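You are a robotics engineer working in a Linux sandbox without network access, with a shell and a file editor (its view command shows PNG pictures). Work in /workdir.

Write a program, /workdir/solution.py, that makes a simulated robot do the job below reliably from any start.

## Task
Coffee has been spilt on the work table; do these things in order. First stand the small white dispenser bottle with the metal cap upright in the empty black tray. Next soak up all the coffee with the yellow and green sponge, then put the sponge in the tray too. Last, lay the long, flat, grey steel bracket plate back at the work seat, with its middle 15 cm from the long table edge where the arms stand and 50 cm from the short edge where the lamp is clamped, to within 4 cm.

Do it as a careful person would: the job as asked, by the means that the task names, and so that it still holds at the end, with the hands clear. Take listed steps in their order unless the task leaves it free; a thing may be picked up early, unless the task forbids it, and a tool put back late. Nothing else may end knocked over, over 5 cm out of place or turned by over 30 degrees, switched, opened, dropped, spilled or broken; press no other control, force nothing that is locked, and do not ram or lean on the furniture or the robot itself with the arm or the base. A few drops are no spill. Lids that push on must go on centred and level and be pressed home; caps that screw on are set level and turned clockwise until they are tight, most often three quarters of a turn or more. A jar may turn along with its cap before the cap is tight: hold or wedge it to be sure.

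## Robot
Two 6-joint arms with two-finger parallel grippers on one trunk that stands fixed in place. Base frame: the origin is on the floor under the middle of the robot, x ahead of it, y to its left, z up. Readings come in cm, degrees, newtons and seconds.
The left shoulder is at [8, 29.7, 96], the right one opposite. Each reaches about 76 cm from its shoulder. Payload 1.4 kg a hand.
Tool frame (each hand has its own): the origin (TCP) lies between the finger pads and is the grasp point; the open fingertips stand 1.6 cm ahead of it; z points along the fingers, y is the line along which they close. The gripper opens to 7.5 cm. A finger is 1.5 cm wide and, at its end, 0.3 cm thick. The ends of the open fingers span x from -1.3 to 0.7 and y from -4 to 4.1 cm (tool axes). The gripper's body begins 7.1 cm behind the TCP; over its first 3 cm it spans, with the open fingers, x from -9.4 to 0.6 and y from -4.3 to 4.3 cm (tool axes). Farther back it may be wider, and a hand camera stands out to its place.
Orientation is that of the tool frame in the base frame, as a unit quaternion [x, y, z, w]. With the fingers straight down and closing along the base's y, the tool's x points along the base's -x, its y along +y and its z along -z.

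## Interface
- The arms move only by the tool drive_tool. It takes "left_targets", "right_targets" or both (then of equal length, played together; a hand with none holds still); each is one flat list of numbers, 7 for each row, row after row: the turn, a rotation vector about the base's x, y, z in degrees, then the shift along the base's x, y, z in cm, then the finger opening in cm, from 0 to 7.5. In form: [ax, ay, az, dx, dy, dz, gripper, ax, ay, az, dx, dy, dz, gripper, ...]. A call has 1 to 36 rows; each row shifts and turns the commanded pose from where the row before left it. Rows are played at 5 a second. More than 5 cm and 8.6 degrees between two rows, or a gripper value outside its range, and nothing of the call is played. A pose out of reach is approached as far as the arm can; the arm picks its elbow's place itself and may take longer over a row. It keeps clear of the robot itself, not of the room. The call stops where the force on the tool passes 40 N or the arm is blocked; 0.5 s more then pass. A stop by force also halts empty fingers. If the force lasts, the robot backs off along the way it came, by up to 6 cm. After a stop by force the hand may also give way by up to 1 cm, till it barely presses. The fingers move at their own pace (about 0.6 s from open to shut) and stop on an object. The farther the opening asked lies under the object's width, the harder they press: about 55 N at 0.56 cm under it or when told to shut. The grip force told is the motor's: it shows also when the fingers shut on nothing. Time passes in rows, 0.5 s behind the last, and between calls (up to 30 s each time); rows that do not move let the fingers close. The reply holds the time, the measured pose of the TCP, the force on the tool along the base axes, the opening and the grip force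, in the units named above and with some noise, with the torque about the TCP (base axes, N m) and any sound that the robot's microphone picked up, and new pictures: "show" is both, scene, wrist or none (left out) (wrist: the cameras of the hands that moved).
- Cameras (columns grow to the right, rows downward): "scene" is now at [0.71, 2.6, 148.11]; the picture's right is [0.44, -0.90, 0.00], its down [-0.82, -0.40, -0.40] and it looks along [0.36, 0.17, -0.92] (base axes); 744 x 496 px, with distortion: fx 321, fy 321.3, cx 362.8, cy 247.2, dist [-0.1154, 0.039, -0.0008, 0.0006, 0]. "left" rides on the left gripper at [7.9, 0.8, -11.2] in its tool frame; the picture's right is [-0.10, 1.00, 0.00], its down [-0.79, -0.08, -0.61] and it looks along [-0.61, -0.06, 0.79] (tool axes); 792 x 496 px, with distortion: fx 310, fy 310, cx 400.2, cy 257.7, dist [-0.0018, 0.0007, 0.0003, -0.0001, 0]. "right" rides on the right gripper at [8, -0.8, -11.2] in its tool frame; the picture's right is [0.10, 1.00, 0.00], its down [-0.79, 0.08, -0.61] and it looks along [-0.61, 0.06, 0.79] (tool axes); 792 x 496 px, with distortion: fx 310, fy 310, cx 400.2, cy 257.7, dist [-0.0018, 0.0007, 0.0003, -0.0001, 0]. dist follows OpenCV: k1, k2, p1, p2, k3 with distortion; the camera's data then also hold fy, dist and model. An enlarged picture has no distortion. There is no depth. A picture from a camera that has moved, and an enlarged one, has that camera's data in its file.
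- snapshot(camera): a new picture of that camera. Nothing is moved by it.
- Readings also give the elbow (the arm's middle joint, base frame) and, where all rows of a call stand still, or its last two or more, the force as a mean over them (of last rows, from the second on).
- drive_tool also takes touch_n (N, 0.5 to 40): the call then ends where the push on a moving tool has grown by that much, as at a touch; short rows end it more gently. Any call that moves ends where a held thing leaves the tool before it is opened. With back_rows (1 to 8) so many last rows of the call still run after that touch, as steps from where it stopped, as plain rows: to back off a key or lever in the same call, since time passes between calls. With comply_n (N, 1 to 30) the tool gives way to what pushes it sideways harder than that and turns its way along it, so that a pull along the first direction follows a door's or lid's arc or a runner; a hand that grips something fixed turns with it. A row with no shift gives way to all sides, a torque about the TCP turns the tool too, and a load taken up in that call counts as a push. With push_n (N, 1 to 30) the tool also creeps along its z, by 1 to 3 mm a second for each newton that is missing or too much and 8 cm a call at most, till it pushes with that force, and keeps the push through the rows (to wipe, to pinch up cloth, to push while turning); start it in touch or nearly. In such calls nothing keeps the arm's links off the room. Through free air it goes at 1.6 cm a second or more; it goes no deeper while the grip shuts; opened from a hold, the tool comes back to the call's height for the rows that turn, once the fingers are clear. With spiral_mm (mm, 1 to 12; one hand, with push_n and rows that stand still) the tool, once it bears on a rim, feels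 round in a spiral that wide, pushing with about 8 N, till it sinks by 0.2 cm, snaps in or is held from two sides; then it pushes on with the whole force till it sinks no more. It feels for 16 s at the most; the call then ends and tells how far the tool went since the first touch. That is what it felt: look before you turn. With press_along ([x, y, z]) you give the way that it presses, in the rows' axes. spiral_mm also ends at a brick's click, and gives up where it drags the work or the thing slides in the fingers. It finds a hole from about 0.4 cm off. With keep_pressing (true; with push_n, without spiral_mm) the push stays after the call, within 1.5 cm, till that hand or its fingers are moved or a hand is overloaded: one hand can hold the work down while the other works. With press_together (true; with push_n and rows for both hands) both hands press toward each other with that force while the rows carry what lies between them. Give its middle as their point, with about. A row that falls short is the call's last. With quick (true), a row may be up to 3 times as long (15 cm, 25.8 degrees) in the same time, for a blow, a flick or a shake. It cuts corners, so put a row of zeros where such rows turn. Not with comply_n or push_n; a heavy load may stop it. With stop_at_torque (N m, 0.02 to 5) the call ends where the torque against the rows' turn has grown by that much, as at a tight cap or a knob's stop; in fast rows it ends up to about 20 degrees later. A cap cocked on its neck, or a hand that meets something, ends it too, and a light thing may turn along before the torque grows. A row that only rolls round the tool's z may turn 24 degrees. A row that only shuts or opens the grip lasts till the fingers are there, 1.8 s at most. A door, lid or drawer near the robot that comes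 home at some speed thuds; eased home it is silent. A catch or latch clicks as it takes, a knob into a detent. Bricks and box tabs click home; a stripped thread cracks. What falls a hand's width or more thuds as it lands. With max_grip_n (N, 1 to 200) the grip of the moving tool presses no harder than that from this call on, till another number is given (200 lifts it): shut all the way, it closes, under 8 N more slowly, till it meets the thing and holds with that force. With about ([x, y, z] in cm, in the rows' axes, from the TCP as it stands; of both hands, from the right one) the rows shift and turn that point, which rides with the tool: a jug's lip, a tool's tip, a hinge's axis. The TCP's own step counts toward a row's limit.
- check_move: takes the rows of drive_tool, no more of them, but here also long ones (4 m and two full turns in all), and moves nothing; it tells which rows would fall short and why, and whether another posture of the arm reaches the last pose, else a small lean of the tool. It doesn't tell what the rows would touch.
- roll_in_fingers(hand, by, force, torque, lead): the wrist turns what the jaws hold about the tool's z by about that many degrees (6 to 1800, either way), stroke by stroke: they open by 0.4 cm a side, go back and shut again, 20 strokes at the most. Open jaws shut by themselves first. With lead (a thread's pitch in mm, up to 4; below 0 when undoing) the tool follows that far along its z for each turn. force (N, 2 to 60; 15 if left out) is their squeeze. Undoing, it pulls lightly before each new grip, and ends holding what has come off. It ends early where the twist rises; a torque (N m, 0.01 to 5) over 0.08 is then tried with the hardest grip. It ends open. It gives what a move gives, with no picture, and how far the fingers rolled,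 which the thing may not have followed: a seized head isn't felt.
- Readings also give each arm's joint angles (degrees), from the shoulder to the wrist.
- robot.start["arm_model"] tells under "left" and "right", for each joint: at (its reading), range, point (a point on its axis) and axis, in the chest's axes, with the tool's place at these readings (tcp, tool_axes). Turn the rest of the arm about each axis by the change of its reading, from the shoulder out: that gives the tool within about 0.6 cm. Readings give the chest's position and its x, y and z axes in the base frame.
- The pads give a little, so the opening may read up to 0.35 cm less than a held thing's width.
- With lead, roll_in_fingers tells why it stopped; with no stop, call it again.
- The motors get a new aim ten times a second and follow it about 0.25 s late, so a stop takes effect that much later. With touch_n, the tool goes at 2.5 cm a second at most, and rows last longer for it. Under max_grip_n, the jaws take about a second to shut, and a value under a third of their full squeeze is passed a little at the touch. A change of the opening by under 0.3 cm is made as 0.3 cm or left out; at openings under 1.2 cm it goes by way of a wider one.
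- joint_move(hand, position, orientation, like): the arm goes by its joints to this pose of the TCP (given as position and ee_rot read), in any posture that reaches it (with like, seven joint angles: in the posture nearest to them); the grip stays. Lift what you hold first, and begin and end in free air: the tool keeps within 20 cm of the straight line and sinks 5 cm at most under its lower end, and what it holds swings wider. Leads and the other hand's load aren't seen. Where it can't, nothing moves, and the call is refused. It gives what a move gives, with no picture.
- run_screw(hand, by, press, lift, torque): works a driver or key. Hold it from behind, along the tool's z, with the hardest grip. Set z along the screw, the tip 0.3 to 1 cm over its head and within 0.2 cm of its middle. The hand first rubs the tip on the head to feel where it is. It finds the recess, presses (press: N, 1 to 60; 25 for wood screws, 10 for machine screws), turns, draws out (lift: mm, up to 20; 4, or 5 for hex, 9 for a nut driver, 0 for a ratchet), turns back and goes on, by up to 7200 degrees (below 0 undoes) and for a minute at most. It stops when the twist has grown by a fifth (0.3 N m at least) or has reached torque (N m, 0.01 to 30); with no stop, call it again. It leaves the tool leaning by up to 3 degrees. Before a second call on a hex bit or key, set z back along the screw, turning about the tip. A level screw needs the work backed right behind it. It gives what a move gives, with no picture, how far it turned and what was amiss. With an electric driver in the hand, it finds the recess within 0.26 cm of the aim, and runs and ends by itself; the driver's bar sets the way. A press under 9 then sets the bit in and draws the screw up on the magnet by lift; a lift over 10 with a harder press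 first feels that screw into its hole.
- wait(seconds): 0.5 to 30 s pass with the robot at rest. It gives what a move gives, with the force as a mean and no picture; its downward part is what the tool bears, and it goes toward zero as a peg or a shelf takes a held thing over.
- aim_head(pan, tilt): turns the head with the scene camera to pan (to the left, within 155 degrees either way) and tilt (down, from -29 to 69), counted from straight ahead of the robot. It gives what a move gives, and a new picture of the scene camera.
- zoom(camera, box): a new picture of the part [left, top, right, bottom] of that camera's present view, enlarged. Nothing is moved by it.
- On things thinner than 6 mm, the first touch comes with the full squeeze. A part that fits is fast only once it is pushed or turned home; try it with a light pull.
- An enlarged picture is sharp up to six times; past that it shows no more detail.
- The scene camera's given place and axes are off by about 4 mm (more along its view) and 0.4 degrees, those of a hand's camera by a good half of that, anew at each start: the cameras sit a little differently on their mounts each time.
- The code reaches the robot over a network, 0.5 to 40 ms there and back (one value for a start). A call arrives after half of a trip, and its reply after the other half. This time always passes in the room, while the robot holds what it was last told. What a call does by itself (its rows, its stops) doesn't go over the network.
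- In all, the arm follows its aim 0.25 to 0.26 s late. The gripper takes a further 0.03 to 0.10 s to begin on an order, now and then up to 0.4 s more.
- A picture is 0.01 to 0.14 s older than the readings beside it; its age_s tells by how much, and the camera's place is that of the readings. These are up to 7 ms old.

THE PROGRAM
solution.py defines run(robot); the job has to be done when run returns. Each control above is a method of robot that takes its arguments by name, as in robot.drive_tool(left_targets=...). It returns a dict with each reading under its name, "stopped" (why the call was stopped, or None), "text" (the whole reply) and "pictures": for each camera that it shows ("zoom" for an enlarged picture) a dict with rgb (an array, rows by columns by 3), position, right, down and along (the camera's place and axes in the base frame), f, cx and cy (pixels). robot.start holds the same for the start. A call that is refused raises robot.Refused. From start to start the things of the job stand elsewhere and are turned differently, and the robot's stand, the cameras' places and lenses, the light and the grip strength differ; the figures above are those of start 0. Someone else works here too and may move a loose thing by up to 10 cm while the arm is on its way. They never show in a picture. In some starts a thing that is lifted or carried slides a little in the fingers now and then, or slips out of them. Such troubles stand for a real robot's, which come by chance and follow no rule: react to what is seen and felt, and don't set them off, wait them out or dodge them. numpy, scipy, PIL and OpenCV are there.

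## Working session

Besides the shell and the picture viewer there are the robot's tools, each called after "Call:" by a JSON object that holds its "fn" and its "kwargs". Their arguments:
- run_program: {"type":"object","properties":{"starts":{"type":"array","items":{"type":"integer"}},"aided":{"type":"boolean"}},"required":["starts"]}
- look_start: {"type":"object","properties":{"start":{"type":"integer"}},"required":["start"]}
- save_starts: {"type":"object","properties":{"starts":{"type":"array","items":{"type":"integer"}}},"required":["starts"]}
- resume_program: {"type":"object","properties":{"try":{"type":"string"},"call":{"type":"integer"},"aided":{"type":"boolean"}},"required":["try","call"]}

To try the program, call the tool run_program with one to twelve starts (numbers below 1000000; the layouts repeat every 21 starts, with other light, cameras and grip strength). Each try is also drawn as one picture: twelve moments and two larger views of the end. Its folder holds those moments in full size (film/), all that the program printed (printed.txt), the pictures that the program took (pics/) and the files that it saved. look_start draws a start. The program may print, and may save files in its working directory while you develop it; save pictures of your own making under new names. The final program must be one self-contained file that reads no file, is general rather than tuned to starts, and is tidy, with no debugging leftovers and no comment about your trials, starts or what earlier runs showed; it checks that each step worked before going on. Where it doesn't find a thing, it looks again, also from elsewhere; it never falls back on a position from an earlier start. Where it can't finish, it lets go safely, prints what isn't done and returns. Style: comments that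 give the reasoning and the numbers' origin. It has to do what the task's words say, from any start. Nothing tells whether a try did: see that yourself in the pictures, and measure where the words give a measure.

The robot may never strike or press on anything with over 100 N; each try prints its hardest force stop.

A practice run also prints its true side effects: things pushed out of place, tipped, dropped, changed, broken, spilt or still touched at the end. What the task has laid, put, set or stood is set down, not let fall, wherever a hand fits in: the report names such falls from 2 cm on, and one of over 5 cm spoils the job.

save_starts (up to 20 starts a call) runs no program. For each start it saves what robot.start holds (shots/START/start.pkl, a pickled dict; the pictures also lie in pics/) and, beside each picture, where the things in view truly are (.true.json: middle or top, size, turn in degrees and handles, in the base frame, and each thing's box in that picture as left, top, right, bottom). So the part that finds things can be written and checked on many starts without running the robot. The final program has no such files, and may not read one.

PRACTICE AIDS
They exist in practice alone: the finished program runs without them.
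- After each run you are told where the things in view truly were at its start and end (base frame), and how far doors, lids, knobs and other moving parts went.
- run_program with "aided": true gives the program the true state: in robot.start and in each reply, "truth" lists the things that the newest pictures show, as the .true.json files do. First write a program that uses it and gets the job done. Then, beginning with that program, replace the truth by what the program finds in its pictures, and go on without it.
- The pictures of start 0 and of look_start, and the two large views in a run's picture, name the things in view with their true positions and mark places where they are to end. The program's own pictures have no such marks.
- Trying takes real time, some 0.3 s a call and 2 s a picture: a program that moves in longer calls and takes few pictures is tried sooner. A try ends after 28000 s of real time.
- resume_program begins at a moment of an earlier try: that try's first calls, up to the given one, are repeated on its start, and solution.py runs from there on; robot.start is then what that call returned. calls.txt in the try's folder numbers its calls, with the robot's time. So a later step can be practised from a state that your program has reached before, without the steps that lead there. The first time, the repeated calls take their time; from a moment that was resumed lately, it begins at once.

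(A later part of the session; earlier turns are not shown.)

```bash
cd /workdir && cat src/p1_head.py src/p4_plan.py
```

```text
"""Clear up spilt coffee: bottle into the tray, wipe, sponge into the tray, bracket to the seat.

The scene camera finds the things on the table. The hands are truly several degrees off their
readings, so each hand measures a thing again with its own camera before it grips; that gives the
thing's pose in the frame of the readings, in which the grip is then exact.
Lengths are in cm and angles in degrees. A pose is a 4 x 4 matrix in the base frame.
"""
import collections
import contextlib
import copy
import functools
import itertools
import re

import cv2
import numpy as np
from scipy import ndimage, optimize, signal, spatial
from scipy.spatial.transform import Rotation

TABLE = 75.0                 # height of the table top
SEAT = (15.0, 50.0)          # the task's distances from the near edge and from the lamp's edge

# Sizes of the things (length, width, height). A thing's frame lies in the middle of its underside.
BOTTLE = (5.6, 5.6, 9.2)
SPONGE = (9.5, 6.5, 3.2)
BRACKET = (15.4, 3.9, 0.3)
TRAY = (24.0, 17.0, 2.2)
TRAY_WALL, TRAY_FLOOR = 0.8, 0.4
LAMP_FOOT = (10.0, 12.0, 3.6)        # with the switch on it; the pole stands in its middle
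POLE_RADIUS = 1.1
OPEN, FINGERTIP = 7.5, 1.6           # the widest opening, and how far the tips stand ahead of the TCP
SIZES = {"bottle": BOTTLE, "sponge": SPONGE, "bracket": BRACKET, "tray": TRAY, "lamp": LAMP_FOOT}
LOG = print

# The eleven black holes in the bracket's top, measured in enlarged pictures.
HOLES = np.array([
    [-5.213, -0.324], [-3.301, -0.344], [-1.418, -0.361], [0.444, -0.378], [2.275, -0.395],
    [4.081, -0.411], [5.864, -0.430], [-1.993, 0.803], [-0.037, 0.804], [1.895, 0.808],
    [3.794, 0.809]])
HOLES = np.c_[HOLES, np.full(len(HOLES), BRACKET[2])]


class Upset(Exception):
    """Something did not go as planned; the step is begun again."""


class Blocked(Upset):
    """The robot has stopped because the arm met something."""


class Failed(Exception):
    """A step cannot be done."""


# ------------------------------------------------------------------------------------ geometry

def shift(x=0.0, y=0.0, z=0.0):
    pose = np.eye(4)
    pose[:3, 3] = x, y, z
    return pose


def turn(x=0.0, y=0.0, z=0.0):
    """The turn by this rotation vector."""
    pose = np.eye(4)
    pose[:3, :3] = Rotation.from_rotvec([x, y, z], degrees=True).as_matrix()
    return pose


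def standing(x, y, yaw, z=TABLE):
    return shift(x, y, z) @ turn(z=yaw)


def inverse(pose):
    return np.linalg.inv(pose)


def apply(pose, points):
    return np.asarray(points, float) @ pose[:3, :3].T + pose[:3, 3]


def yaw_of(pose):
    return np.degrees(np.arctan2(pose[1, 0], pose[0, 0]))


def difference(a, b):
    """The step from pose a to pose b as a row gives it: rotation vector, then shift."""
    spin = Rotation.from_matrix(b[:3, :3] @ a[:3, :3].T).as_rotvec(degrees=True)
    return np.r_[spin, b[:3, 3] - a[:3, 3]]


def stepped(pose, step):
    """The pose turned about its own origin and shifted; the reverse of difference()."""
    result = turn(*step[:3]) @ pose
    result[:3, 3] = pose[:3, 3] + step[3:]
    return result


def apart(a, b):
    """The distance of two poses, seen from above."""
    return np.hypot(*(a[:2, 3] - b[:2, 3]))


def grid(*axes):
    return np.array(list(itertools.product(*axes)), float)


def skin(size):
    """Points all over a box of this size, about 2 cm apart."""
    return grid(*(np.linspace(0, side, int(side / 2) + 2) for side in size)) - [size[0] / 2, size[1] / 2, 0]


def upright(pose):
    """Whether a thing stands level, to 8 degrees; leaning on the tray's rim tilts it by 11 at least."""
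    return pose[2, 2] > np.cos(np.radians(8))


def lying(pose):
    return pose[2, 2] < 0.5


def resting(name, pose, level=None):
    """A thing's pose on the table, without the height and, if it is level, the tilt that it seems to have."""
    if upright(pose) if level is None else level:
        return standing(*pose[:2, 3], yaw_of(pose))
    return shift(z=TABLE - apply(pose, skin(SIZES[name]))[:, 2].min()) @ pose


def block(length, width, bottom, top, corner, edge=0.0):
    """Points whose convex hull is a block with rounded corners and rounded top and bottom edges."""
    angles = np.radians(np.arange(0, 360, 15) + 7.5)
    around = np.c_[np.cos(angles), np.sin(angles)]
    core = np.sign(around) * [length / 2 - corner, width / 2 - corner]
    rings = []
    for slope in np.radians([0, 45, 90] if edge else [0]):
        ring = core + around * (corner - edge * (1 - np.cos(slope)))
        for z in (bottom + edge * (1 - np.sin(slope)), top - edge * (1 - np.sin(slope))):
            rings.append(np.c_[ring, np.full(len(ring), z)])
    return np.vstack(rings)


def cylinder(radius, bottom, top):
    return block(2 * radius, 2 * radius, bottom, top, radius)


# Shapes as the cameras see them: stacks of convex parts, of which the last is the largest.
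BOTTLE_SHAPE = [np.vstack([cylinder(2.55, 9.0, 9.2), cylinder(1.9, 8.6, 9.0)]),          # the cap, a flat cone
                cylinder(1.9, 7.5, 8.6), block(5.6, 5.6, 0.0, 7.5, 0.7, 0.6)]
SPONGE_SHAPE = [block(9.5, 6.5, 2.6, 3.2, 0.9, 0.2)]          # the green layer alone
TRAY_SHAPE = [block(24.0, 17.0, 0.0, 2.2, 1.0)]
LAMP_SHAPE = [cylinder(POLE_RADIUS, 3.0, 45.0), block(10.0, 12.0, 0.0, 3.0, 0.6, 0.5)]


# ------------------------------------------------------------------------------------ planning

LIFT = 4.2          # things are carried this high: 2 cm over the tray's rim, with little way to fall
HOVER = 9.0         # a grip begins and ends this far back along the fingers
BERTH = 1.2         # more room for the sliding sponge, since it would drag along what it brushes

# For each thing: the opening before the grip, the opening asked in the grip, its force, and the
# openings between which it is well held (the bottle's cap, 5.1 wide, lies outside them).
# The sponge is held by a fixed squeeze of 2.5 cm (about 9 N); shut on, it would pop out.
Hold = collections.namedtuple("Hold", "wide narrow force least most")
HOLD = {"bottle": Hold(OPEN, 0.0, 35, 5.25, 6.3),
        "sponge": Hold(OPEN, 4.0, 200, 3.5, 4.7),
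        "bracket": Hold(6.2, 0.0, 50, 3.2, 4.4)}


def grips(name, on_its_side=False):
    """The tool's poses in the thing's frame that grip it, each with a cost.

    Tilt is for reach; it ends where the hand's camera would meet the table.
    """
    if on_its_side:          # the nearer along the bottle the fingers come, the easier it is stood up
        for tilt, yaw, skew, roll in grid(range(40, 136, 5), range(0, 360, 90), (0, -10, 10), (0, 180)):
            place = turn(z=yaw) @ shift(-0.7, 0, 5 if tilt < 90 else 4)
            yield place @ pointing(skew, tilt) @ turn(z=roll), tilt / 12 + abs(skew) / 12
    elif name == "bottle":          # by the body's flat sides, above its centre of mass
        for tilt, yaw, skew in grid(range(0, 61, 5), range(0, 360, 90), (0, -10, 10)):
            cost = abs(tilt - 15) / 30 + abs(skew) / 12
            yield shift(z=max(5, tilt / 10)) @ pointing(yaw + skew, tilt), cost
    else:          # across the width; the tips just over the table, or on it for the thin plate
        for tilt, yaw in itertools.product((0, 10, 20, 30, 35, 40, 45), (0, 180)):
            tip = apply(pointing(0, tilt), [0.7, 0, FINGERTIP])          # the fingers' lowest corner
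            place = shift(z=0.7 - tip[2]) if name == "sponge" else shift(-tip[0], 0, -tip[2])
            yield turn(z=yaw) @ place @ pointing(0, tilt), tilt / 25


def worth(gap):
    """The merit of so much room. The first centimetre counts most, as that is what the arms are off by."""
    return 2 * np.log(np.clip(gap, 0.01, 3.5))


class Table:
    """What is known of the table and the things on it, and the plans that follow from it."""

    def __init__(self):
        self.near = self.right = None          # x of the edge by the arms, y of the edge by the lamp
        self.things = {}                       # the last seen pose of each thing
        self.spill = self.wet = None           # the points that the coffee covered, and still covers
        self.caution = 0.0                     # how much wider than known things are taken to be on a way
        self.misses = []                       # the tool's poses of grips that did not come off

    @property
    def seat(self):
        return standing(self.near + SEAT[0], self.right + SEAT[1], 0)

    def in_place(self, name):
        if name == "bracket":          # of the 4 cm allowed, 1.5 are left for the camera's error
            return apart(self.things[name], self.seat) < 2.5
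        points = apply(inverse(self.things["tray"]) @ self.things[name], skin(SIZES[name]))
        return upright(self.things[name]) and (abs(points[:, :2]) < np.divide(TRAY[:2], 2) - TRAY_WALL / 2).all()

    def obstacles(self, but=None):
        boxes = [(pose, SIZES[name]) for name, pose in self.things.items() if name not in (but, "tray")]
        if "lamp" in self.things:
            boxes.append((self.things["lamp"], (2 * POLE_RADIUS, 2 * POLE_RADIUS, 60)))
        if "tray" in self.things:
            tray, (long, wide, high) = self.things["tray"], TRAY
            for side in (-0.5, 0.5):
                boxes += [(tray @ shift(x=side * (long - TRAY_WALL)), (TRAY_WALL, wide, high)),
                          (tray @ shift(y=side * (wide - TRAY_WALL)), (long, TRAY_WALL, high))]
        return boxes

    def room(self, hand, poses, name=None, grip=None, pad=0.0):
        """The arm's room at these poses with the thing in this grip, if other things were so much wider.

        An empty hand keeps 3 cm over the table, where small tools lie about.
        """
        boxes = [(pose, np.add(size, [2 * pad, 2 * pad, 0])) for pose, size in self.obstacles(name)]
        if name:
            return room(hand, poses, SIZES[name][1], boxes, apply(inverse(grip), skin(SIZES[name])))
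        return room(hand, poses, OPEN, [*boxes, (standing(60, 40, 0), (100, 200, 3.0))])

    def ease(self, hand, name, poses):
        """How well the open hand can come to these grips and leave them; minus infinity if it cannot."""
        ways = [poses, shift(z=LIFT) @ poses, poses @ shift(z=-HOVER / 2), poses @ shift(z=-HOVER)]
        slack = np.min([posture(hand, way)[0] for way in ways], axis=0)
        reached, has = slack > 0.4, np.zeros(len(poses))
        if reached.any():
            has[reached] = np.min([room(hand, way[reached], HOLD[name].wide, self.obstacles(name))
                                   for way in ways], axis=0)
        return np.where(has > 0.4, worth(has) + np.log(np.clip(slack, 0.01, 8)), -np.inf)

    def way(self, hand, start, goal, name=None, grip=None):
        """The poses of a free way, or None. A load rises only where there is no other way."""
        if name:
            choices = [[stepped(pose, [0, 0, yaw, x, y, z]) for pose in line(start, goal, 4)
                        for x, y, yaw in grid([-8, -4, 0, 5], [-6, 0, 6], [-40, 0, 40])] for z in (0, 4)]
        else:
            choices = [[shift(*by) @ pose for pose in line(start, goal, 5)
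                        for by in grid([-14, -7, 0, 7], [-7, 0, 7], [0, 7])]
                       + [outstretched(hand, heading, 21) for heading in range(-60, 61, 15)]]
        ways = (route(start, goal, vias, functools.partial(self.room, hand, name=name, grip=grip, pad=pad))
                for pad in sorted({self.caution, 0.0}, reverse=True) for vias in choices)
        return next(filter(None, ways), None)

    def places(self, name, poses, merits):
        """Of these places, those where the thing fits, with its room there added to their merit."""
        points = np.array([apply(pose, skin(SIZES[name])) for pose in poses])
        gaps = gaps_to([STAND, *self.obstacles(name)], points).min(1)
        return [(pose, merit + worth(gap)) for pose, merit, gap in zip(poses, merits, gaps) if gap > 0.7]

    def sponge_places(self):
        floor = self.things["tray"] @ shift(z=TRAY_FLOOR)
        spots = grid(np.arange(-6, 6.1, 1), [-2.5, 0, 2.5], range(0, 360, 15))
        return self.places("sponge", [floor @ standing(*spot, 0) for spot in spots], np.zeros(len(spots)))

    def bottle_places(self):
        """The places at the tray's ends, each the better the more easily the sponge can go beside it."""
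        places = []
        for x, y in grid([-6, 6], [-2.5, 0, 2.5]):
            spot = self.things["tray"] @ shift(x, y, TRAY_FLOOR)
            later = copy.copy(self)
            later.things = {**self.things, "bottle": spot}
            poses, merits = map(np.array, zip(*later.sponge_places()))
            outlook = max((merits + later.ease(hand, "sponge", poses @ grip)).max() - cost
                          for hand in BASES for grip, cost in list(grips("sponge"))[::2])
            poses = [spot @ turn(z=yaw) for yaw in range(0, 360, 15)]
            places += self.places("bottle", poses, [max(outlook, -40)] * len(poses))
        return places

    def bracket_places(self):
        spots = grid([-1.2, 0, 1.2], [-1.2, 0, 1.2], range(0, 360, 10))
        return self.places("bracket", [self.seat @ standing(*spot, 0) for spot in spots],
                           -np.hypot(spots[:, 0], spots[:, 1]))

    def stops(self, name, aim):
        """Free places on the bare strip along the near edge; the nearer to the aim, the better."""
        poses = [standing(self.near + x, self.right + y, yaw)
                 for x, y, yaw in grid([12, 18, 24], range(20, 69, 6), range(0, 360, 30))]
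        if name == "bottle":          # it is moved while the coffee is still there
            poses = [pose for pose in poses if np.linalg.norm(self.spill - pose[:3, 3], axis=1).min() > 7]
        merits, thing = [-20 - apart(pose, aim) / 10 for pose in poses], self.things[name]
        if lying(thing):          # it may have to be laid nearer first, at best with its cap to the arms
            laid = [pose @ shift(*-apply(thing, [0, 0, BOTTLE[2] / 2])[:2], -TABLE) @ thing for pose in poses]
            poses, merits = poses + laid, merits + [-40 - 5 * pose[0, 2] for pose in laid]
        return self.places(name, poses, merits)

    def destinations(self, name):
        """The places where the thing is to go. Far less wanted: stops on the way, to change the grip."""
        aim = self.seat if name == "bracket" else self.things["tray"]
        return getattr(self, name + "_places")() + self.stops(name, aim)

    def ranked(self, hand, name, start, grip, places):
        """The best few of the places that the hand reaches from start with this grip, with their merits."""
        if not places:
            return []
        poses, merits = map(np.array, zip(*places))
        merits = merits + self.ease(hand, name, poses @ grip)
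        # The farther the thing has to be turned, the harder it is to find a way for it.
        merits -= Rotation.from_matrix((poses @ grip)[:, :3, :3] @ start[:3, :3].T).magnitude() / 2
        return [(merits[k], poses[k]) for k in np.argsort(-merits)[:4] if merits[k] > -np.inf]

    def takes(self, name):
        """The merits, hands and grips that can take the thing and bring it to its place, the best first."""
        thing, places, plans = self.things[name], self.destinations(name), []
        options, costs = map(np.array, zip(*grips(name, lying(thing))))
        for hand in BASES:
            merits = 1.5 * self.ease(hand, name, thing @ options) - costs
            for miss in self.misses:          # rather try another way than the same again
                merits -= [max(2 - length(miss, pose) / 4, 0) for pose in thing @ options]
            plans += [(merits[k] + more, hand, options[k], place)
                      for k in np.argsort(-merits)[:20] if merits[k] > -np.inf
                      for more, place in self.ranked(hand, name, thing @ options[k], options[k], places)[:1]]
        for merit, hand, grip, place in sorted(plans, key=lambda plan: -plan[0])[:12]:
            if (self.way(hand, PARKED[hand], thing @ grip @ shift(z=-HOVER))
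                    and self.way(hand, shift(z=LIFT) @ thing @ grip, shift(z=LIFT) @ place @ grip, name, grip)):
                yield merit, hand, grip

    def lanes_at(self, hand, grip, yaw):
        """The tool's way that sweeps the sponge, so turned, over the coffee; and the share that it covers.

        A spot counts in full from 2 cm inside the sponge's rim, since that much the hand may be off.
        """
        spots = self.wet
        frame = standing(*spots.mean(0)[:2], yaw)
        across, along, _ = apply(inverse(frame), spots).T
        # The sponge goes broadside on and 2.2 cm past the rim; lanes overlap by 4 cm at least.
        half = max(np.ptp(across) / 2 - SPONGE[0] / 2 + 2.2, 0)
        middles = across.min() + np.ptp(across) / 2 + np.linspace(-half, half, int(np.ceil(half / 2.75)) + 1)
        way, swept = [], np.zeros(len(spots))
        for number, middle in enumerate(middles):
            ends = along[abs(across - middle) < SPONGE[0] / 2]
            for stop in np.linspace(ends.min() - 1, ends.max() + 1, 9)[::(-1) ** number] if len(ends) else ():
                # Where the tray or the bracket is near, the lane swerves round it.
                sides = middle + np.array(sorted(np.arange(-3, 3.1, 0.5), key=abs))
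                poses = [frame @ shift(side, stop) @ grip for side in sides]
                free = self.room(hand, poses, "sponge", grip, BERTH) > 1
                if free.any():
                    way.append(poses[free.argmax()])
                    inside = np.minimum(SPONGE[0] / 2 - abs(across - sides[free.argmax()]),
                                        SPONGE[1] / 2 - abs(along - stop))
                    swept = np.maximum(swept, np.minimum(inside / 2, 1))
        return way, swept.mean()

    def lanes(self, hand, grip):
        """The best of these ways, and its share: one that covers all, is short and leaves room."""
        best = (-np.inf, None, 0.0)
        for yaw in range(0, 360, 15):
            way, share = self.lanes_at(hand, grip, yaw)
            links = np.array([pose for a, b in zip(way, way[1:]) for pose in line(a, b, 4)])
            rooms = self.room(hand, links, "sponge", grip, BERTH) if len(links) else np.zeros(1)
            if rooms.min() > 0.3:
                slack = min(posture(hand, links)[0].min(), 20)
                merit = 100 * share + worth(rooms).mean() + slack / 10 - len(way) / 9
                best = max(best, (merit, way, share), key=lambda plan: plan[0])
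        return best[1:]

    def wiping_takes(self):
        """The best few takes of the sponge, ranked also by how much of the coffee they get at."""
        takes = itertools.islice(self.takes("sponge"), 6)
        return iter(sorted(takes, key=lambda take: -take[0] - 100 * self.lanes(*take[1:])[1]))

    def dab(self, hand, grip, spots, pad, yaw):
        """A short stroke that ends with the sponge on the spots, coming head-on to whatever is near them."""
        steps = np.arange(-4.5, 4.6, 0.5)
        ends = np.array([standing(*(spots.mean(0)[:2] + [x, y]), yaw + by)
                         for x, y, by in grid(steps, steps, range(-90, 91, 15))])
        # How far the spots lie inside the sponge's rim, whose corners are rounded by 1 cm.
        out = abs((spots - ends[:, None, :3, 3]) @ ends[:, :3, :2]) - np.divide(SPONGE[:2], 2) + 1
        inside = (1 - np.linalg.norm(np.maximum(out, 0), axis=-1) - np.minimum(out.max(-1), 0)).min(1)
        has = self.room(hand, ends @ grip, "sponge", grip, pad)
        merits = np.minimum(np.minimum(inside, has), 2.2) + 0.02 * (inside + np.minimum(has, 3))
        if has.max() < 0.3:
            return None
        end = ends[np.where(has < 0.3, -np.inf, merits).argmax()] @ grip
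        strokes = [line(shift(5 * np.cos(way), 5 * np.sin(way)) @ end, end, 4) for way in np.radians(range(0, 360, 20))]
        return list(max(strokes, key=lambda poses: worth(self.room(hand, poses, "sponge", grip, pad)).sum()))
```

```bash
cd /workdir && cat src/p3_arm.py
```

```text
# ---------------------------------------------------------------------------------------- arms

# The arms' build, from the robot's arm model. Each turns about an upright axis through its base.
BASES = {"left": np.array([6.0, 30.0, 96.0]), "right": np.array([6.0, -30.0, 96.0])}
UPPER_ARM, FOREARM, FOREARM_BEND, WRIST_LINK = 26.4, 25.22, 13.75, 7.4
WRIST = np.array([-4.4, 0.0, -16.63])          # where the last two axes meet, in the tool frame
# Ranges of shoulder, elbow and the wrist's pitch, yaw and roll.
JOINT_RANGES = np.array([[-88, 118], [2, 175], [-88, 88], [-88, 88], [-118, 118]])
# The robot's own plate, 7 over the table, and the radius of the arms' feet on it.
STAND, FOOT_RADIUS = (standing(-3, 0, 0, 72), (40, 90, 10.5)), 7.0
# The robot refuses to bring a hand into this larger box, as mapped with check_move. It takes the
# hand's balls (see arm_balls) to be so much slimmer.
KEEP_OUT = (standing(-2, 0, 0, 72), (40, 90, 14.4))
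SLIMMER = np.r_[np.full(8, 1.0), np.zeros(6), 2.6, 0.0]


def pointing(yaw=0.0, tilt=0.0):
    """The turn of a hand whose fingers point down, tilted up toward the heading yaw."""
    return turn(z=yaw) @ turn(y=180 - tilt)


def outstretched(hand, heading, reach, tilt=0.0, z=95.0):
    """A pose well above the table, straight out from the arm's base."""
    return standing(*BASES[hand][:2], heading, z) @ shift(reach) @ pointing(0, tilt)


# Where the hands wait, out of the scene camera's way.
PARKED = {"right": outstretched("right", -50, 21), "left": outstretched("left", 47, 42, 10)}


def posture(hand, poses):
    """For each pose: the slack in cm, and the places of the elbow, the forearm's end and the wrist's motor.

    The slack is what is left of the arm's reach, or to a joint's limit at 3 degrees for 1 cm.
    """
    ahead, up = poses[:, :3, 2], np.array([0.0, 0.0, 1.0])
    wrist = poses[:, :3, 3] + poses[:, :3, :3] @ WRIST
    out = (wrist - BASES[hand]) * [1, 1, 0]
    out /= np.linalg.norm(out, axis=1, keepdims=True)
    side = np.cross(up, out)

    def leaning(angle):
        return np.sin(angle)[:, None] * out + np.cos(angle)[:, None] * up

    pitch = np.arctan2((ahead * out).sum(1), ahead[:, 2])
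    shoulder, knuckle = BASES[hand] + 2 * out, wrist - WRIST_LINK * leaning(pitch)
    far, high = ((knuckle - shoulder) * out).sum(1), (knuckle - shoulder)[:, 2]
    bend = np.arccos(np.clip((far ** 2 + high ** 2 - UPPER_ARM ** 2 - FOREARM ** 2)
                             / (2 * UPPER_ARM * FOREARM), -1, 1))
    lean = np.arctan2(far, high) - np.arctan2(FOREARM * np.sin(bend), UPPER_ARM + FOREARM * np.cos(bend))
    unrolled, rolled = np.cross(side, leaning(pitch)), poses[:, :3, 0]
    roll = np.arctan2((np.cross(unrolled, rolled) * ahead).sum(1), (unrolled * rolled).sum(1))
    angles = np.degrees(np.c_[lean, bend, pitch - lean - bend, np.arcsin((ahead * side).sum(1)), roll])
    angles = (angles + [0, FOREARM_BEND, -FOREARM_BEND, 0, 0] + 180) % 360 - 180
    slack = np.minimum(np.minimum(angles - JOINT_RANGES[:, 0], JOINT_RANGES[:, 1] - angles).min(1) / 3,
                       UPPER_ARM + FOREARM - np.hypot(far, high))
    return slack, shoulder + UPPER_ARM * leaning(lean), knuckle, wrist + 6 * leaning(pitch - np.pi / 2)


def arm_balls(hand, poses, opening):
    """Balls that cover the arm at each pose: their middles and radii.

    The first 16 are the hand, and of those the first 8 are the fingers.
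    """
    finger = np.array([[-0.3, 0.0, 0.7, 0.9], [-0.8, 0.2, -1.5, 1.4], [-0.8, 0.7, -4.8, 1.9],
                       [-3.8, 0.3, -5.2, 2.0]]) + [0, opening / 2, 0, 0]
    balls = np.vstack([finger, finger * [1, -1, 1, 1],
                       grid([-2, -7], [-2.2, 2.2], [-9], [3]),                    # gripper's body
                       [[-4.4, 0, -13, 4], [-4.4, 0, -17.5, 4.5]],               # wrist
                       [[8.2, 0, -11.4, 3.2], [3.5, 0, -12.5, 2.5]]])           # camera and its boom
    middles = balls[:, :3] @ poses[:, :3, :3].transpose(0, 2, 1) + poses[:, None, :3, 3]
    _, elbow, knuckle, motor = posture(hand, poses)
    links = [np.linspace(BASES[hand], elbow, 4, False, axis=1), np.linspace(elbow, knuckle, 6, axis=1)]
    return np.concatenate([middles, motor[:, None], *links], 1), np.r_[balls[:, 3], 4.2, np.full(10, 5.0)]


def behind_arm(pic, hand, pose):
    """The pixels that the arm hides at this pose, with 1 cm to spare."""
    middles, radii = arm_balls(hand, pose[None], OPEN)
    around = np.radians(np.arange(0, 360, 30))
    ring = np.outer(np.cos(around), pic["right"]) + np.outer(np.sin(around), pic["down"])
    return covered(pic, [middle + (radius + 1) * ring for middle, radius in zip(middles[0], radii)])


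def gaps_to(boxes, points):
    """Each point's distance to the nearest box, negative inside it. A box is a pose and a size."""
    gaps = np.full(points.shape[:-1], np.inf)
    for pose, size in boxes:
        out = abs(apply(inverse(pose @ shift(z=size[2] / 2)), points)) - np.divide(size, 2)
        gaps = np.minimum(gaps, np.linalg.norm(np.maximum(out, 0), axis=-1) + np.minimum(out.max(-1), 0))
    return gaps


def room(hand, poses, opening, boxes, load=None):
    """The room in cm that the arm has at each pose, to the boxes, the robot and its own limits.

    The load is points in the tool frame. It and the fingers may touch the table.
    """
    poses = np.asarray(poses)
    middles, radii = arm_balls(hand, poses, opening)
    limits = [posture(hand, poses)[0], (gaps_to([STAND, *boxes], middles) - radii).min(1),
              (middles[:, 8:, 2] - radii[8:]).min(1) - TABLE,
              (gaps_to([KEEP_OUT], middles[:, :16]) - radii[:16] + SLIMMER).min(1),
              (np.linalg.norm((middles - BASES[hand])[:, :16, :2], axis=-1) - radii[:16]).min(1) - FOOT_RADIUS]
    if load is not None:
        points = load @ poses[:, :3, :3].transpose(0, 2, 1) + poses[:, None, :3, 3]
        limits.append(gaps_to([STAND, *boxes], points).min(1))
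    return np.min(limits, axis=0)


def length(a, b):
    """How far pose b is from pose a; 2.5 degrees count as 1 cm."""
    step = difference(a, b)
    return max(np.linalg.norm(step[:3]) / 2.5, np.linalg.norm(step[3:]))


def line(a, b, count):
    """So many poses on the straight way from a to b."""
    steps = np.outer(np.linspace(0, 1, count), difference(a, b))
    poses = np.tile(a, (count, 1, 1))
    poses[:, :3, :3] = Rotation.from_rotvec(steps[:, :3], degrees=True).as_matrix() @ a[:3, :3]
    poses[:, :3, 3] += steps[:, 3:]
    return poses


def route(start, goal, vias, room_at):
    """A short way from start to goal over two of the vias at most, or None."""
    # Keep 3 cm of room, or less where the way begins or ends in a tighter place.
    at_start, at_goal = room_at([start, goal])

    def free(a, b, wanted):
        poses = line(a, b, int(length(a, b) / 1.5) + 2)
        need = np.min([np.full(len(poses), wanted),
                       *(has - 0.3 + 0.1 * np.linalg.norm(poses[:, :3, 3] - end[:3, 3], axis=1)
                         for has, end in ((at_start, start), (at_goal, goal)))], axis=0)
        return (room_at(poses) >= need).all()

    for wanted in (3.0, 1.5, 0.7):
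        if free(start, goal, wanted):
            return [goal]
        usable = [via for via, has in zip(vias, room_at(vias)) if has >= wanted]
        outward = [(length(start, via), via) for via in usable if free(start, via, wanted)]
        inward = [(length(via, goal), via) for via in usable if free(via, goal, wanted)]
        ways = sorted(((first + length(a, b) + last, a, b) for (first, a), (last, b)
                       in itertools.product(outward, inward)), key=lambda way: way[0])
        for _, a, b in ways[:300]:
            if free(a, b, wanted):
                return [a, b, goal]
    return None


class Arm:
    """One arm. pose is where it reads to be, goal where it should be."""

    def __init__(self, robot, hand):
        self.robot, self.hand, self.opening = robot, hand, OPEN
        self.read(robot.start)
        self.goal, self.first_pose = self.pose, self.pose
        self.hold = None           # how it holds its load, if it has one
        self.offsets = []          # how far its camera has shown the fingertips beside their place

    def read(self, reply):
        self.pose = shift(*reply[self.hand + "_position"])
        self.pose[:3, :3] = Rotation.from_quat(reply[self.hand + "_ee_rot"]).as_matrix()
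        self.width, self.squeeze = reply[self.hand + "_width"], reply[self.hand + "_gripper_force"]
        self.force = reply[self.hand + "_force"]

    def camera(self):
        """The data of the hand's camera where it now is."""
        pic, moved = dict(self.robot.start["pictures"][self.hand]), self.pose @ inverse(self.first_pose)
        pic.update({axis: moved[:3, :3] @ pic[axis] for axis in ("right", "down", "along")})
        return {**pic, "position": apply(moved, pic["position"])}

    def play(self, steps, **options):
        """Plays the steps as rows; says whether it came to the last."""
        for first in range(0, len(steps), 36):
            rows = steps[first:first + 36]
            targets = [float(number) for step in rows for number in (*step, self.opening)]
            reply = self.robot.drive_tool(**{self.hand + "_targets": targets}, **options)
            self.read(reply)
            if reply["stopped"]:
                self.goal = self.pose          # a stop leaves the command where the tool is
                if "left the tool" in reply["stopped"]:
                    return False          # a soft thing that gives way can pass for that; holds() tells
                raise Blocked(reply["stopped"])
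            short = re.search(r"out of reach.*?row (\d+)", reply["text"])
            self.goal = functools.reduce(stepped, rows[:int(short[1]) - 1] if short else rows, self.goal)
            if short:          # such a row ends the call while the arm is still moving
                self.read(self.robot.wait(seconds=0.5))
                return False
        return True

    def holds(self):
        return self.squeeze > 3 and self.hold.least < self.width < self.hold.most

    def move(self, *path, pace=1.5, within=4.0):
        """Goes straight from pose to pose, by pace cm a row at most. Sag and friction leave it up to 2.5 cm off."""
        for end in path:
            for _ in range(4):
                start, count = self.goal, int(length(self.goal, end) / pace) + 1
                done = self.play([difference(start, end) / count] * count)
                if self.hold and not self.holds():
                    raise Upset("the %s hand has lost its hold" % self.hand)
                if done or length(start, self.goal) < 0.01:
                    break
            if length(self.pose, end) > within:
                raise Upset("the %s hand did not get to its goal" % self.hand)

    def glide(self, *path):
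        """Like move(), but holds the height: on the way the soft joints would let it sink by 1.5 cm."""
        for end in path:
            for pose in line(self.goal, end, int(length(self.goal, end) / 3.5) + 2)[1:]:
                self.goal = shift(z=0.7 * (self.pose[2, 3] - self.goal[2, 3])) @ self.goal
                self.move(pose, pace=1.2)

    def settle(self, within=0.2):
        """Pushes the command on until sag and friction let the tool arrive."""
        goal = self.goal
        for _ in range(6):
            if length(self.pose, goal) < within or self.force[2] > 8:          # or it bears on something
                break
            self.goal = self.pose
            self.move(goal, pace=0.7)

    def lower(self):
        """Goes straight down by small steps until the hand bears on something with about 5 N.

        The joints' friction alone reads 3.5 N at most, though it may hold the hand through 2 cm of
        command. Returns by how much the command has gone on since the hand slowed.
        """
        aim, pressed = self.goal, 0.0
        for _ in range(30):
            height = self.pose[2, 3]
            self.goal = shift(z=aim[2, 3] - height) @ self.pose          # undoes any drift to the side
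            aim = shift(z=-0.4) @ aim
            try:
                self.move(aim, within=8)
            except Blocked:
                return 0.0
            sunk = height - self.pose[2, 3]
            pressed = pressed + 0.4 - sunk if sunk < 0.25 else 0.0
            if pressed > 3.5 or pressed and self.force[2] > 5:
                break
        return pressed

    def fingers(self, opening, force=200):
        """Opens or shuts. A stop leaves the hand slack, so it may go on; the outcome shows in the readings."""
        self.opening = opening
        for _ in range(3):
            with contextlib.suppress(Blocked):
                if self.play([np.zeros(6)] * 3, max_grip_n=force):
                    return
```

```bash
cd /workdir && cat src/p5_task.py
```

```text
# ------------------------------------------------------------------------------------- the job

BEND, PRESS = 3.3, 7.0          # while wiping: the wrist's bend in degrees (3 N of drag), and the most force
TRIES = 8                       # for each step


class Job:
    def __init__(self, robot):
        self.robot, self.table = robot, Table()
        self.arms = {hand: Arm(robot, hand) for hand in BASES}
        self.head = self.scene = None          # the head's angles, and the scene camera's data there
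        self.area = None                       # the part of the table that is searched
        # The arm that holds something, what it holds, and the tool's pose in that thing's frame.
        self.arm = self.held = self.grip = None
        self.skew = None                       # how that thing seemed tilted and raised when it stood level
        self.bias = None                       # what the hand's readings add to a place that the scene camera gives
        self.sweeps = 0                        # how often all of the spill has been wiped over
        self.regripped = False                 # whether the sponge has been taken anew for what was left

    # ----------------------------------------------------------------------------- moving about

    def travel(self, arm, goal):
        laden = arm is self.arm
        way = self.table.way(arm.hand, arm.goal, goal, *((self.held, self.grip) if laden else ()))
        if way is None:
            raise Upset("the %s hand has no free way" % arm.hand)
        try:
            arm.glide(*way) if laden else arm.move(*way, pace=3.0)
        except Blocked:
            self.table.caution += 1.0
            raise

    def park(self):
        for hand, pose in PARKED.items():
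            if length(self.arms[hand].goal, pose) > 0.1:
                self.travel(self.arms[hand], pose)

    # ---------------------------------------------------------------------------------- looking

    def turn_head(self, pan=8, tilt=58):
        """The scene camera's view; by default all of the work area lies in it."""
        if self.head != (pan, tilt):
            self.head, self.scene = (pan, tilt), self.robot.aim_head(pan=pan, tilt=tilt)["pictures"]["scene"]
        return View(self.robot, "scene", self.scene, self.area)

    def table_edge(self, heads, area, axis, contrast):
        for head in heads:
            place = straight_edge(TopView(self.turn_head(*head).pic, area, 0.25), axis, contrast)
            if place is not None:
                return place
        raise Failed("an edge of the table is not to be seen")

    def measure_table(self):
        """Finds the two edges that the work seat is measured from."""
        right, left = self.arms["right"], self.arms["left"]
        # The lamp's place is not known yet. Drawn in along itself first, the arm swings inside it.
        x, y, _ = right.pose[:3, 3] - BASES["right"]
        right.move(outstretched("right", np.degrees(np.arctan2(y, x)), 21), pace=3)
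        # The stand may hide the near edge. It shows to the stand's left once the upper arm leans forward.
        left.move(shift(z=95 - left.goal[2, 3]) @ left.goal, outstretched("left", 0, 52, 25), pace=3)
        # Only the first stretch counts, as the edge curves in farther on. The floor there is dark.
        self.table.near = self.table_edge([(70, 60), (50, 62), (85, 55)], (5, 32, 50, 68), 0, 0.8)
        self.park()
        # The rounded rim lies in shade, which makes the bright top seem to end 0.5 cm early.
        self.table.right = self.table_edge([(8, 58), (-15, 58), (-30, 50)], (26, 90, -50, -12), 1, 0.35) - 0.5
        self.area = (self.table.near - 2, 78, self.table.right, 52)          # as far as the arms reach
        LOG("seat", self.table.seat[:2, 3].round(1))

    def viewpoints(self):
        """The scene camera in three directions, then each hand's camera from over the table."""
        for head in ((8, 58), (-12, 52), (25, 52)):
            yield self.turn_head(*head)
        for hand, heading in (("left", -15), ("right", 35)):
            arm = self.arms[hand]
            self.travel(arm, outstretched(hand, heading, 42, 45, 112))
            yield View(self.robot, hand, arm.camera(), self.area)
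            self.park()

    def survey(self, needed, others=("tray", "bottle", "sponge", "bracket")):
        """Finds the needed things anew, and the others as far as they are to be seen."""
        self.park()
        missing = list(dict.fromkeys([*needed, *others]))
        for view in self.viewpoints():
            for name in missing[:]:
                found = view.find(name, self.table.things.get(name))
                if found is None:
                    continue
                missing.remove(name)
                if name == "puddle":
                    self.table.spill = self.table.wet = found
                else:
                    self.table.things[name] = resting(name, found)
                    LOG("found", name, found[:3, 3].round(1), round(yaw_of(found)))
            if not missing:
                return self.park()
        if set(needed) & set(missing):
            raise Failed("not to be found: " + ", ".join(missing))

    def sight(self, arm, name, guess, reach, turns=(-4, 0, 4)):
        """The thing's pose as the hand's camera sees it, in the frame of the readings, or None."""
        view = View(self.robot, arm.hand, arm.camera(), None)
        pic = view.close_up(name, guess, reach + 0.5, apply(arm.pose, grid([-1, 1], [-5, 5], [FINGERTIP])))
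        # The camera sits some millimetres off on its mount; the open fingertips show by how much.
        offset = fingertip_offset(pic, arm.pose, arm.width) if arm is not self.arm else None
        if offset is not None:
            arm.offsets.append(offset)
        pic["position"] = pic["position"] - np.median(arm.offsets or 0) * arm.pose[:3, 1]
        # Little of the outline shows from close by, but within 1 cm there is little to match by chance.
        hidden = behind_gripper(pic, arm.pose, arm.width)
        pose = view.confirm(name, pic, guess, turns, reach, hidden, 0.12 if reach <= 1 else 0.0)
        LOG("  sight", offset and round(offset, 2), pose is not None and difference(guess, pose).round(1))
        if pose is None or apart(pose, guess) > reach + 2 or length(pose, guess) > 7:
            return None
        return pose

    def tray_stayed(self):
        """Looks past the laden arm whether the tray is still where it was; notes where it is."""
        view, before = self.turn_head(), self.table.things["tray"]
        pic = view.close_up("tray", before, 11)
        hidden = behind_arm(pic, self.arm.hand, self.arm.pose)
        for turns, reach in (((0,), 1), (range(-30, 31, 3), 11)):
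            pose = view.confirm("tray", pic, before, turns, reach, hidden)
            if pose is not None:
                LOG("  tray", difference(before, pose).round(1))
                if length(pose, before) < 1:
                    return True
                self.table.things["tray"] = resting("tray", pose)
                return False
        raise Upset("the tray is no longer to be seen")

    # ---------------------------------------------------------------------------------- handling

    def close_in(self, arm, name, grip):
        """Brings the open fingers round the thing, checking its place at each step. Returns its pose."""
        def go(pose, back, reach=1.0):
            """The thing's pose as seen from so far back, and how far it lies off the fingers' middle."""
            arm.move(pose @ grip @ shift(z=-back), pace=1.0)
            arm.settle(0.2 if back <= clear else 0.5)
            pose = self.sight(arm, name, pose, reach)
            if pose is None:
                raise Upset("the %s is no longer where it was" % name)
            LOG("  off", round(back, 1), apply(inverse(arm.pose), (pose @ grip)[:3, 3])[1].round(2))
            return pose, abs(apply(inverse(arm.pose), (pose @ grip)[:3, 3])[1])

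        play = (arm.opening - SIZES[name][1]) / 2
        clear = next((back for back in np.arange(0, HOVER, 0.1) if gaps_to(
            [(np.eye(4), SIZES[name])], apply(grip, [[0.7, 0, FINGERTIP - back]]))[0] > 0.8), HOVER)
        pose, _ = go(self.table.things[name], HOVER, 2.5)
        if clear < 5:
            pose, _ = go(pose, clear + 3)
        for _ in range(6):          # centre the fingers while their tips are still clear of it
            pose, off = go(pose, clear)
            if off < play / 4:
                break
        if name != "bracket":
            pose, off = go(pose, clear - 1.4)
            if off > play:
                raise Upset("a fingertip would land on the " + name)
            pose, _ = go(pose, 0.0)
            if apart(arm.pose, pose @ grip) > 1.8:          # the pads would be on the bottle's rounded corners
                raise Upset("the fingers do not get round the " + name)
        return pose

    def take(self, name, takes):
        """Grips the thing in the first of these ways and lifts it."""
        _, hand, grip = next(takes, (None, None, None))
        if hand is None:
            raise Failed("no hand has room to take the " + name)
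        arm, hold = self.arms[hand], HOLD[name]
        arm.opening = hold.wide
        LOG("take", name, arm.hand, round(np.degrees(np.arccos(-grip[2, 2]))))
        self.table.misses.append(self.table.things[name] @ grip)          # until it has come off
        self.travel(arm, self.table.things[name] @ grip @ shift(z=-HOVER))
        pose = self.close_in(arm, name, grip)
        if name == "bracket":          # both fingertips have to bear on the table
            arm.lower()
        LOG("  at", difference(arm.pose, pose @ grip).round(2))
        arm.fingers(hold.narrow, hold.force)
        arm.hold = hold
        to_thing = inverse(resting(name, pose, upright(self.table.things[name])))
        self.arm, self.held, self.skew, self.grip = arm, name, to_thing @ pose, to_thing @ arm.pose
        # Most of the gap between hand and scene camera is alike all over the table, unless it was moved.
        gap = (pose - self.table.things[name])[:2, 3]
        self.bias = 0.7 * gap * (np.linalg.norm(gap) < 2)
        LOG("  bias", self.bias.round(1))
        if not arm.holds():
            raise Upset("the %s is not in the fingers" % name)
        self.table.misses.pop()
        self.lift()

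    def lift(self):
        """Brings what is held to the height at which it is carried."""
        thing = self.arm.goal @ inverse(self.grip)
        self.arm.move(shift(z=LIFT) @ resting(self.held, thing) @ self.grip, pace=0.7)
        self.arm.settle(0.5)

    def note_slide(self):
        """Sees how a rigid thing now sits in the fingers, since it may have slid."""
        arm = self.arm
        expected = arm.pose @ inverse(self.grip) @ self.skew
        for drop in {"bottle": (0, 3), "bracket": (0,), "sponge": ()}[self.held]:
            pose = self.sight(arm, self.held, shift(z=-drop) @ expected, 2.5, (0,))
            if pose is not None:
                self.grip = self.skew @ inverse(pose) @ arm.pose
                if pose[2, 3] < expected[2, 3] - 0.5:
                    self.lift()
                return

    def carry(self, places):
        """Carries what is held to the best of these places, and holds it over that."""
        arm, name = self.arm, self.held
        self.note_slide()
        for _, place in self.table.ranked(arm.hand, name, arm.goal, self.grip, places):
            if self.table.way(arm.hand, arm.goal, shift(z=LIFT) @ place @ self.grip, name, self.grip):
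                LOG("carry", name, place[:3, 3].round(1), round(yaw_of(place)))
                self.travel(arm, shift(z=LIFT) @ place @ self.grip)
                return place
        raise Upset("there is no way to a place for the " + name)

    def set_down(self, place):
        arm = self.arm
        self.note_slide()
        arm.move(shift(*self.bias, LIFT) @ place @ self.grip, pace=0.7)
        arm.settle(0.5)
        self.let_go()

    def put(self):
        """Takes what is held to where it belongs."""
        for _ in range(3):
            place = self.carry(self.table.destinations(self.held))
            if self.held == "bracket" or self.tray_stayed():
                return self.set_down(place)
        raise Upset("the tray does not stay in its place")

    def let_go(self):
        """Lowers the hand until what it may hold is borne, opens it and backs away."""
        arm, wide = self.arm, HOLD[self.held].wide
        arm.hold = None
        if arm.width > 0.1:          # empty fingers stay shut, lest they knock over what they have lost
            if arm.squeeze > 1.5:
                pressed = arm.lower()
                LOG("  lowered", round(arm.pose[2, 3] - self.grip[2, 3], 2), round(pressed, 1), arm.force)
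                arm.move(shift(z=pressed) @ arm.goal, within=8)          # else the freed hand would jump down
            arm.fingers(wide)
        self.table.things[self.held] = resting(self.held, arm.pose @ inverse(self.grip))
        self.arm = self.held = self.grip = None
        arm.move(arm.pose @ shift(z=-HOVER), pace=1.0)
        arm.opening = wide

    def recover(self):
        """After an upset: sets down what is still held at a free place, and takes the hands clear."""
        if self.held:
            hold = self.arm.hold = HOLD[self.held]
            self.arm.fingers(hold.narrow, hold.force)          # lets the fingers come to rest
            if self.arm.holds():
                self.grip = shift(z=1.5) @ self.grip          # it may hang lower than it did
                self.lift()
                self.set_down(self.carry(self.table.stops(self.held, self.arm.pose)))
            else:
                self.let_go()
        for arm in self.arms.values():
            for _ in range(3):
                if self.table.room(arm.hand, [arm.pose])[0] < 1:
                    arm.move(arm.pose @ shift(z=-3), pace=1.0)

    # ----------------------------------------------------------------------------------- wiping

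    def rub(self, way, times):
        """Wipes along the way and back so many times, and lifts the sponge again."""
        arm, depth = self.arm, 0.2
        self.travel(arm, shift(z=LIFT) @ way[0])
        way = [shift(*self.bias) @ pose for pose in way]
        arm.move(shift(z=1.5) @ way[0], pace=0.7)
        arm.settle(0.3)
        arm.move(way[0], pace=0.7)
        for leg in [way, way[::-1]] * times:
            for pose in (pose for a, b in zip(leg, leg[1:]) for pose in line(a, b, int(length(a, b) / 2.2) + 2)[1:]):
                arm.move(shift(z=-depth) @ pose, pace=0.8, within=7)
                # The sponge drags as hard as it is pressed. Pressed hard, it would trail its way by
                # many centimetres, so the depth is held where the wrist's bend and the force are small.
                bend = np.linalg.norm(difference(pose, arm.pose)[:2])
                too_deep = max(0.15 * (bend - BEND), 0.08 * (arm.force[2] - PRESS))
                depth = np.clip(depth - np.clip(too_deep, -0.12, 0.5), -1.0, 1.5)
                LOG("  wipe", round(bend, 1), round(depth, 2), arm.force, difference(pose, arm.pose)[3:].round(1))
            for _ in range(3 * (leg is way)):          # at the far end, make up for the trailing
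                if apart(arm.pose, way[-1]) > 0.3:
                    arm.move(shift(*0.8 * (way[-1] - arm.pose)[:2, 3]) @ arm.goal, pace=0.8, within=7)
        self.lift()

    def leftovers(self):
        """Holds the sponge aside and returns the points where coffee is still to be seen."""
        view, spill = self.turn_head(), self.table.spill
        cols, rows = np.int32(project(view.pic, spill)).T
        self.carry([(pose, merit) for pose, merit in self.table.stops("sponge", self.table.seat)
                    if not behind_arm(view.pic, self.arm.hand, shift(z=LIFT) @ pose @ self.grip)[rows, cols].any()
                    and np.linalg.norm(spill - pose[:3, 3], axis=1).min() > 8])
        spots = view.drops(spill)
        spots = spots[gaps_to(self.table.obstacles("sponge"), spots) > 0.3]          # the bracket has a tan label
        LOG("brown", len(spots), spots[::max(len(spots) // 3, 1), :2].round(1).tolist())
        return spots

    # ------------------------------------------------------------------------------------ steps

    def get_bearings(self):
        """Finds what stays where it is: the table's edges, the lamp and the coffee."""
        self.measure_table()
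        self.survey(["lamp", "puddle"], ())
        return True

    def bring(self, name):
        """One go at bringing a thing to its place; says whether it already is there."""
        if self.held != name:
            self.survey([name, "tray"])
            if self.table.in_place(name):
                return True
            self.take(name, self.table.takes(name))
        self.put()
        return False

    def wipe(self):
        """One go at soaking up the coffee; says whether it is gone."""
        self.survey(["sponge", "tray"])
        self.take("sponge", self.table.wiping_takes())
        hand = self.arm.hand
        while self.sweeps < 2:          # the first leaves a film that is too pale to see
            way, share = self.table.lanes(hand, self.grip)
            if way is None:
                raise Upset("there is no room to wipe")
            LOG("lanes", len(way), round(share, 3), round(yaw_of(way[0] @ inverse(self.grip))))
            self.rub(way, 1)
            self.sweeps += 1
        for pad in (0.0, -0.3, -0.7, -1.0):          # ever closer to what the lanes swerved round
            spots = self.leftovers()
            if not len(spots):
                return True
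            while len(spots):
                near = np.linalg.norm(spots - spots[0], axis=1) < 4
                way = self.table.dab(hand, self.grip, spots[near], pad, yaw_of(self.arm.goal @ inverse(self.grip)))
                if way:
                    LOG("dab", (way[-1] @ inverse(self.grip))[:2, 3].round(1), round(yaw_of(way[-1] @ inverse(self.grip))), (way[0] - way[-1])[:2, 3].round(1))
                    self.rub(way, 2)
                spots = spots[~near]
        spots = self.leftovers()
        area = len(spots) * DROP_CELL ** 2
        if area > (1.5 if self.regripped else 0):          # cm²; a drop out of reach shall not hold up the rest
            self.table.wet, self.regripped = spots, True
            raise Upset("some coffee is left")
        if area:
            print("Not done: a drop of %.1f square cm is out of the sponge's reach." % area)
        return True

    def check(self):
        """One go at righting whatever has left its place since; says whether all is in place."""
        self.survey(["tray", *HOLD])
        wrong = [name for name in HOLD if not self.table.in_place(name)]
        if wrong:
            self.bring(wrong[0])
        return not wrong

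    def repeat(self, step):
        """Does a step until it finds itself done."""
        upset = False
        for _ in range(TRIES):
            try:
                if upset:
                    self.recover()
                    upset = False
                if step():
                    return
            except Upset as reason:
                print("Beginning the step again:", reason)
                LOG("UPSET", reason)
                upset = True
        raise Failed("it went wrong too often")

    def give_up(self):
        """Sets down what is held, if need be right where it is, and takes the hands clear."""
        for action in (self.recover, lambda: self.held and self.let_go(), self.park):
            try:
                action()
            except (Upset, self.robot.Refused) as reason:
                print("While letting go:", reason)


def run(robot):
    job = Job(robot)
    steps = {"finding the work seat, the lamp and the coffee": job.get_bearings,
             "standing the bottle in the tray": lambda: job.bring("bottle"),
             "soaking up the coffee": job.wipe,
             "putting the sponge in the tray": lambda: job.bring("sponge"),
             "laying the bracket at the work seat": lambda: job.bring("bracket"),
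             "checking that all has stayed in place": job.check}
    for number, step in enumerate(steps.values()):
        try:
            job.repeat(step)
        except (Failed, robot.Refused) as reason:
            job.give_up()
            print("Stopped: %s. Not done: %s." % (reason, "; ".join(list(steps)[number:])))
            return
    print("The job is done.")
```

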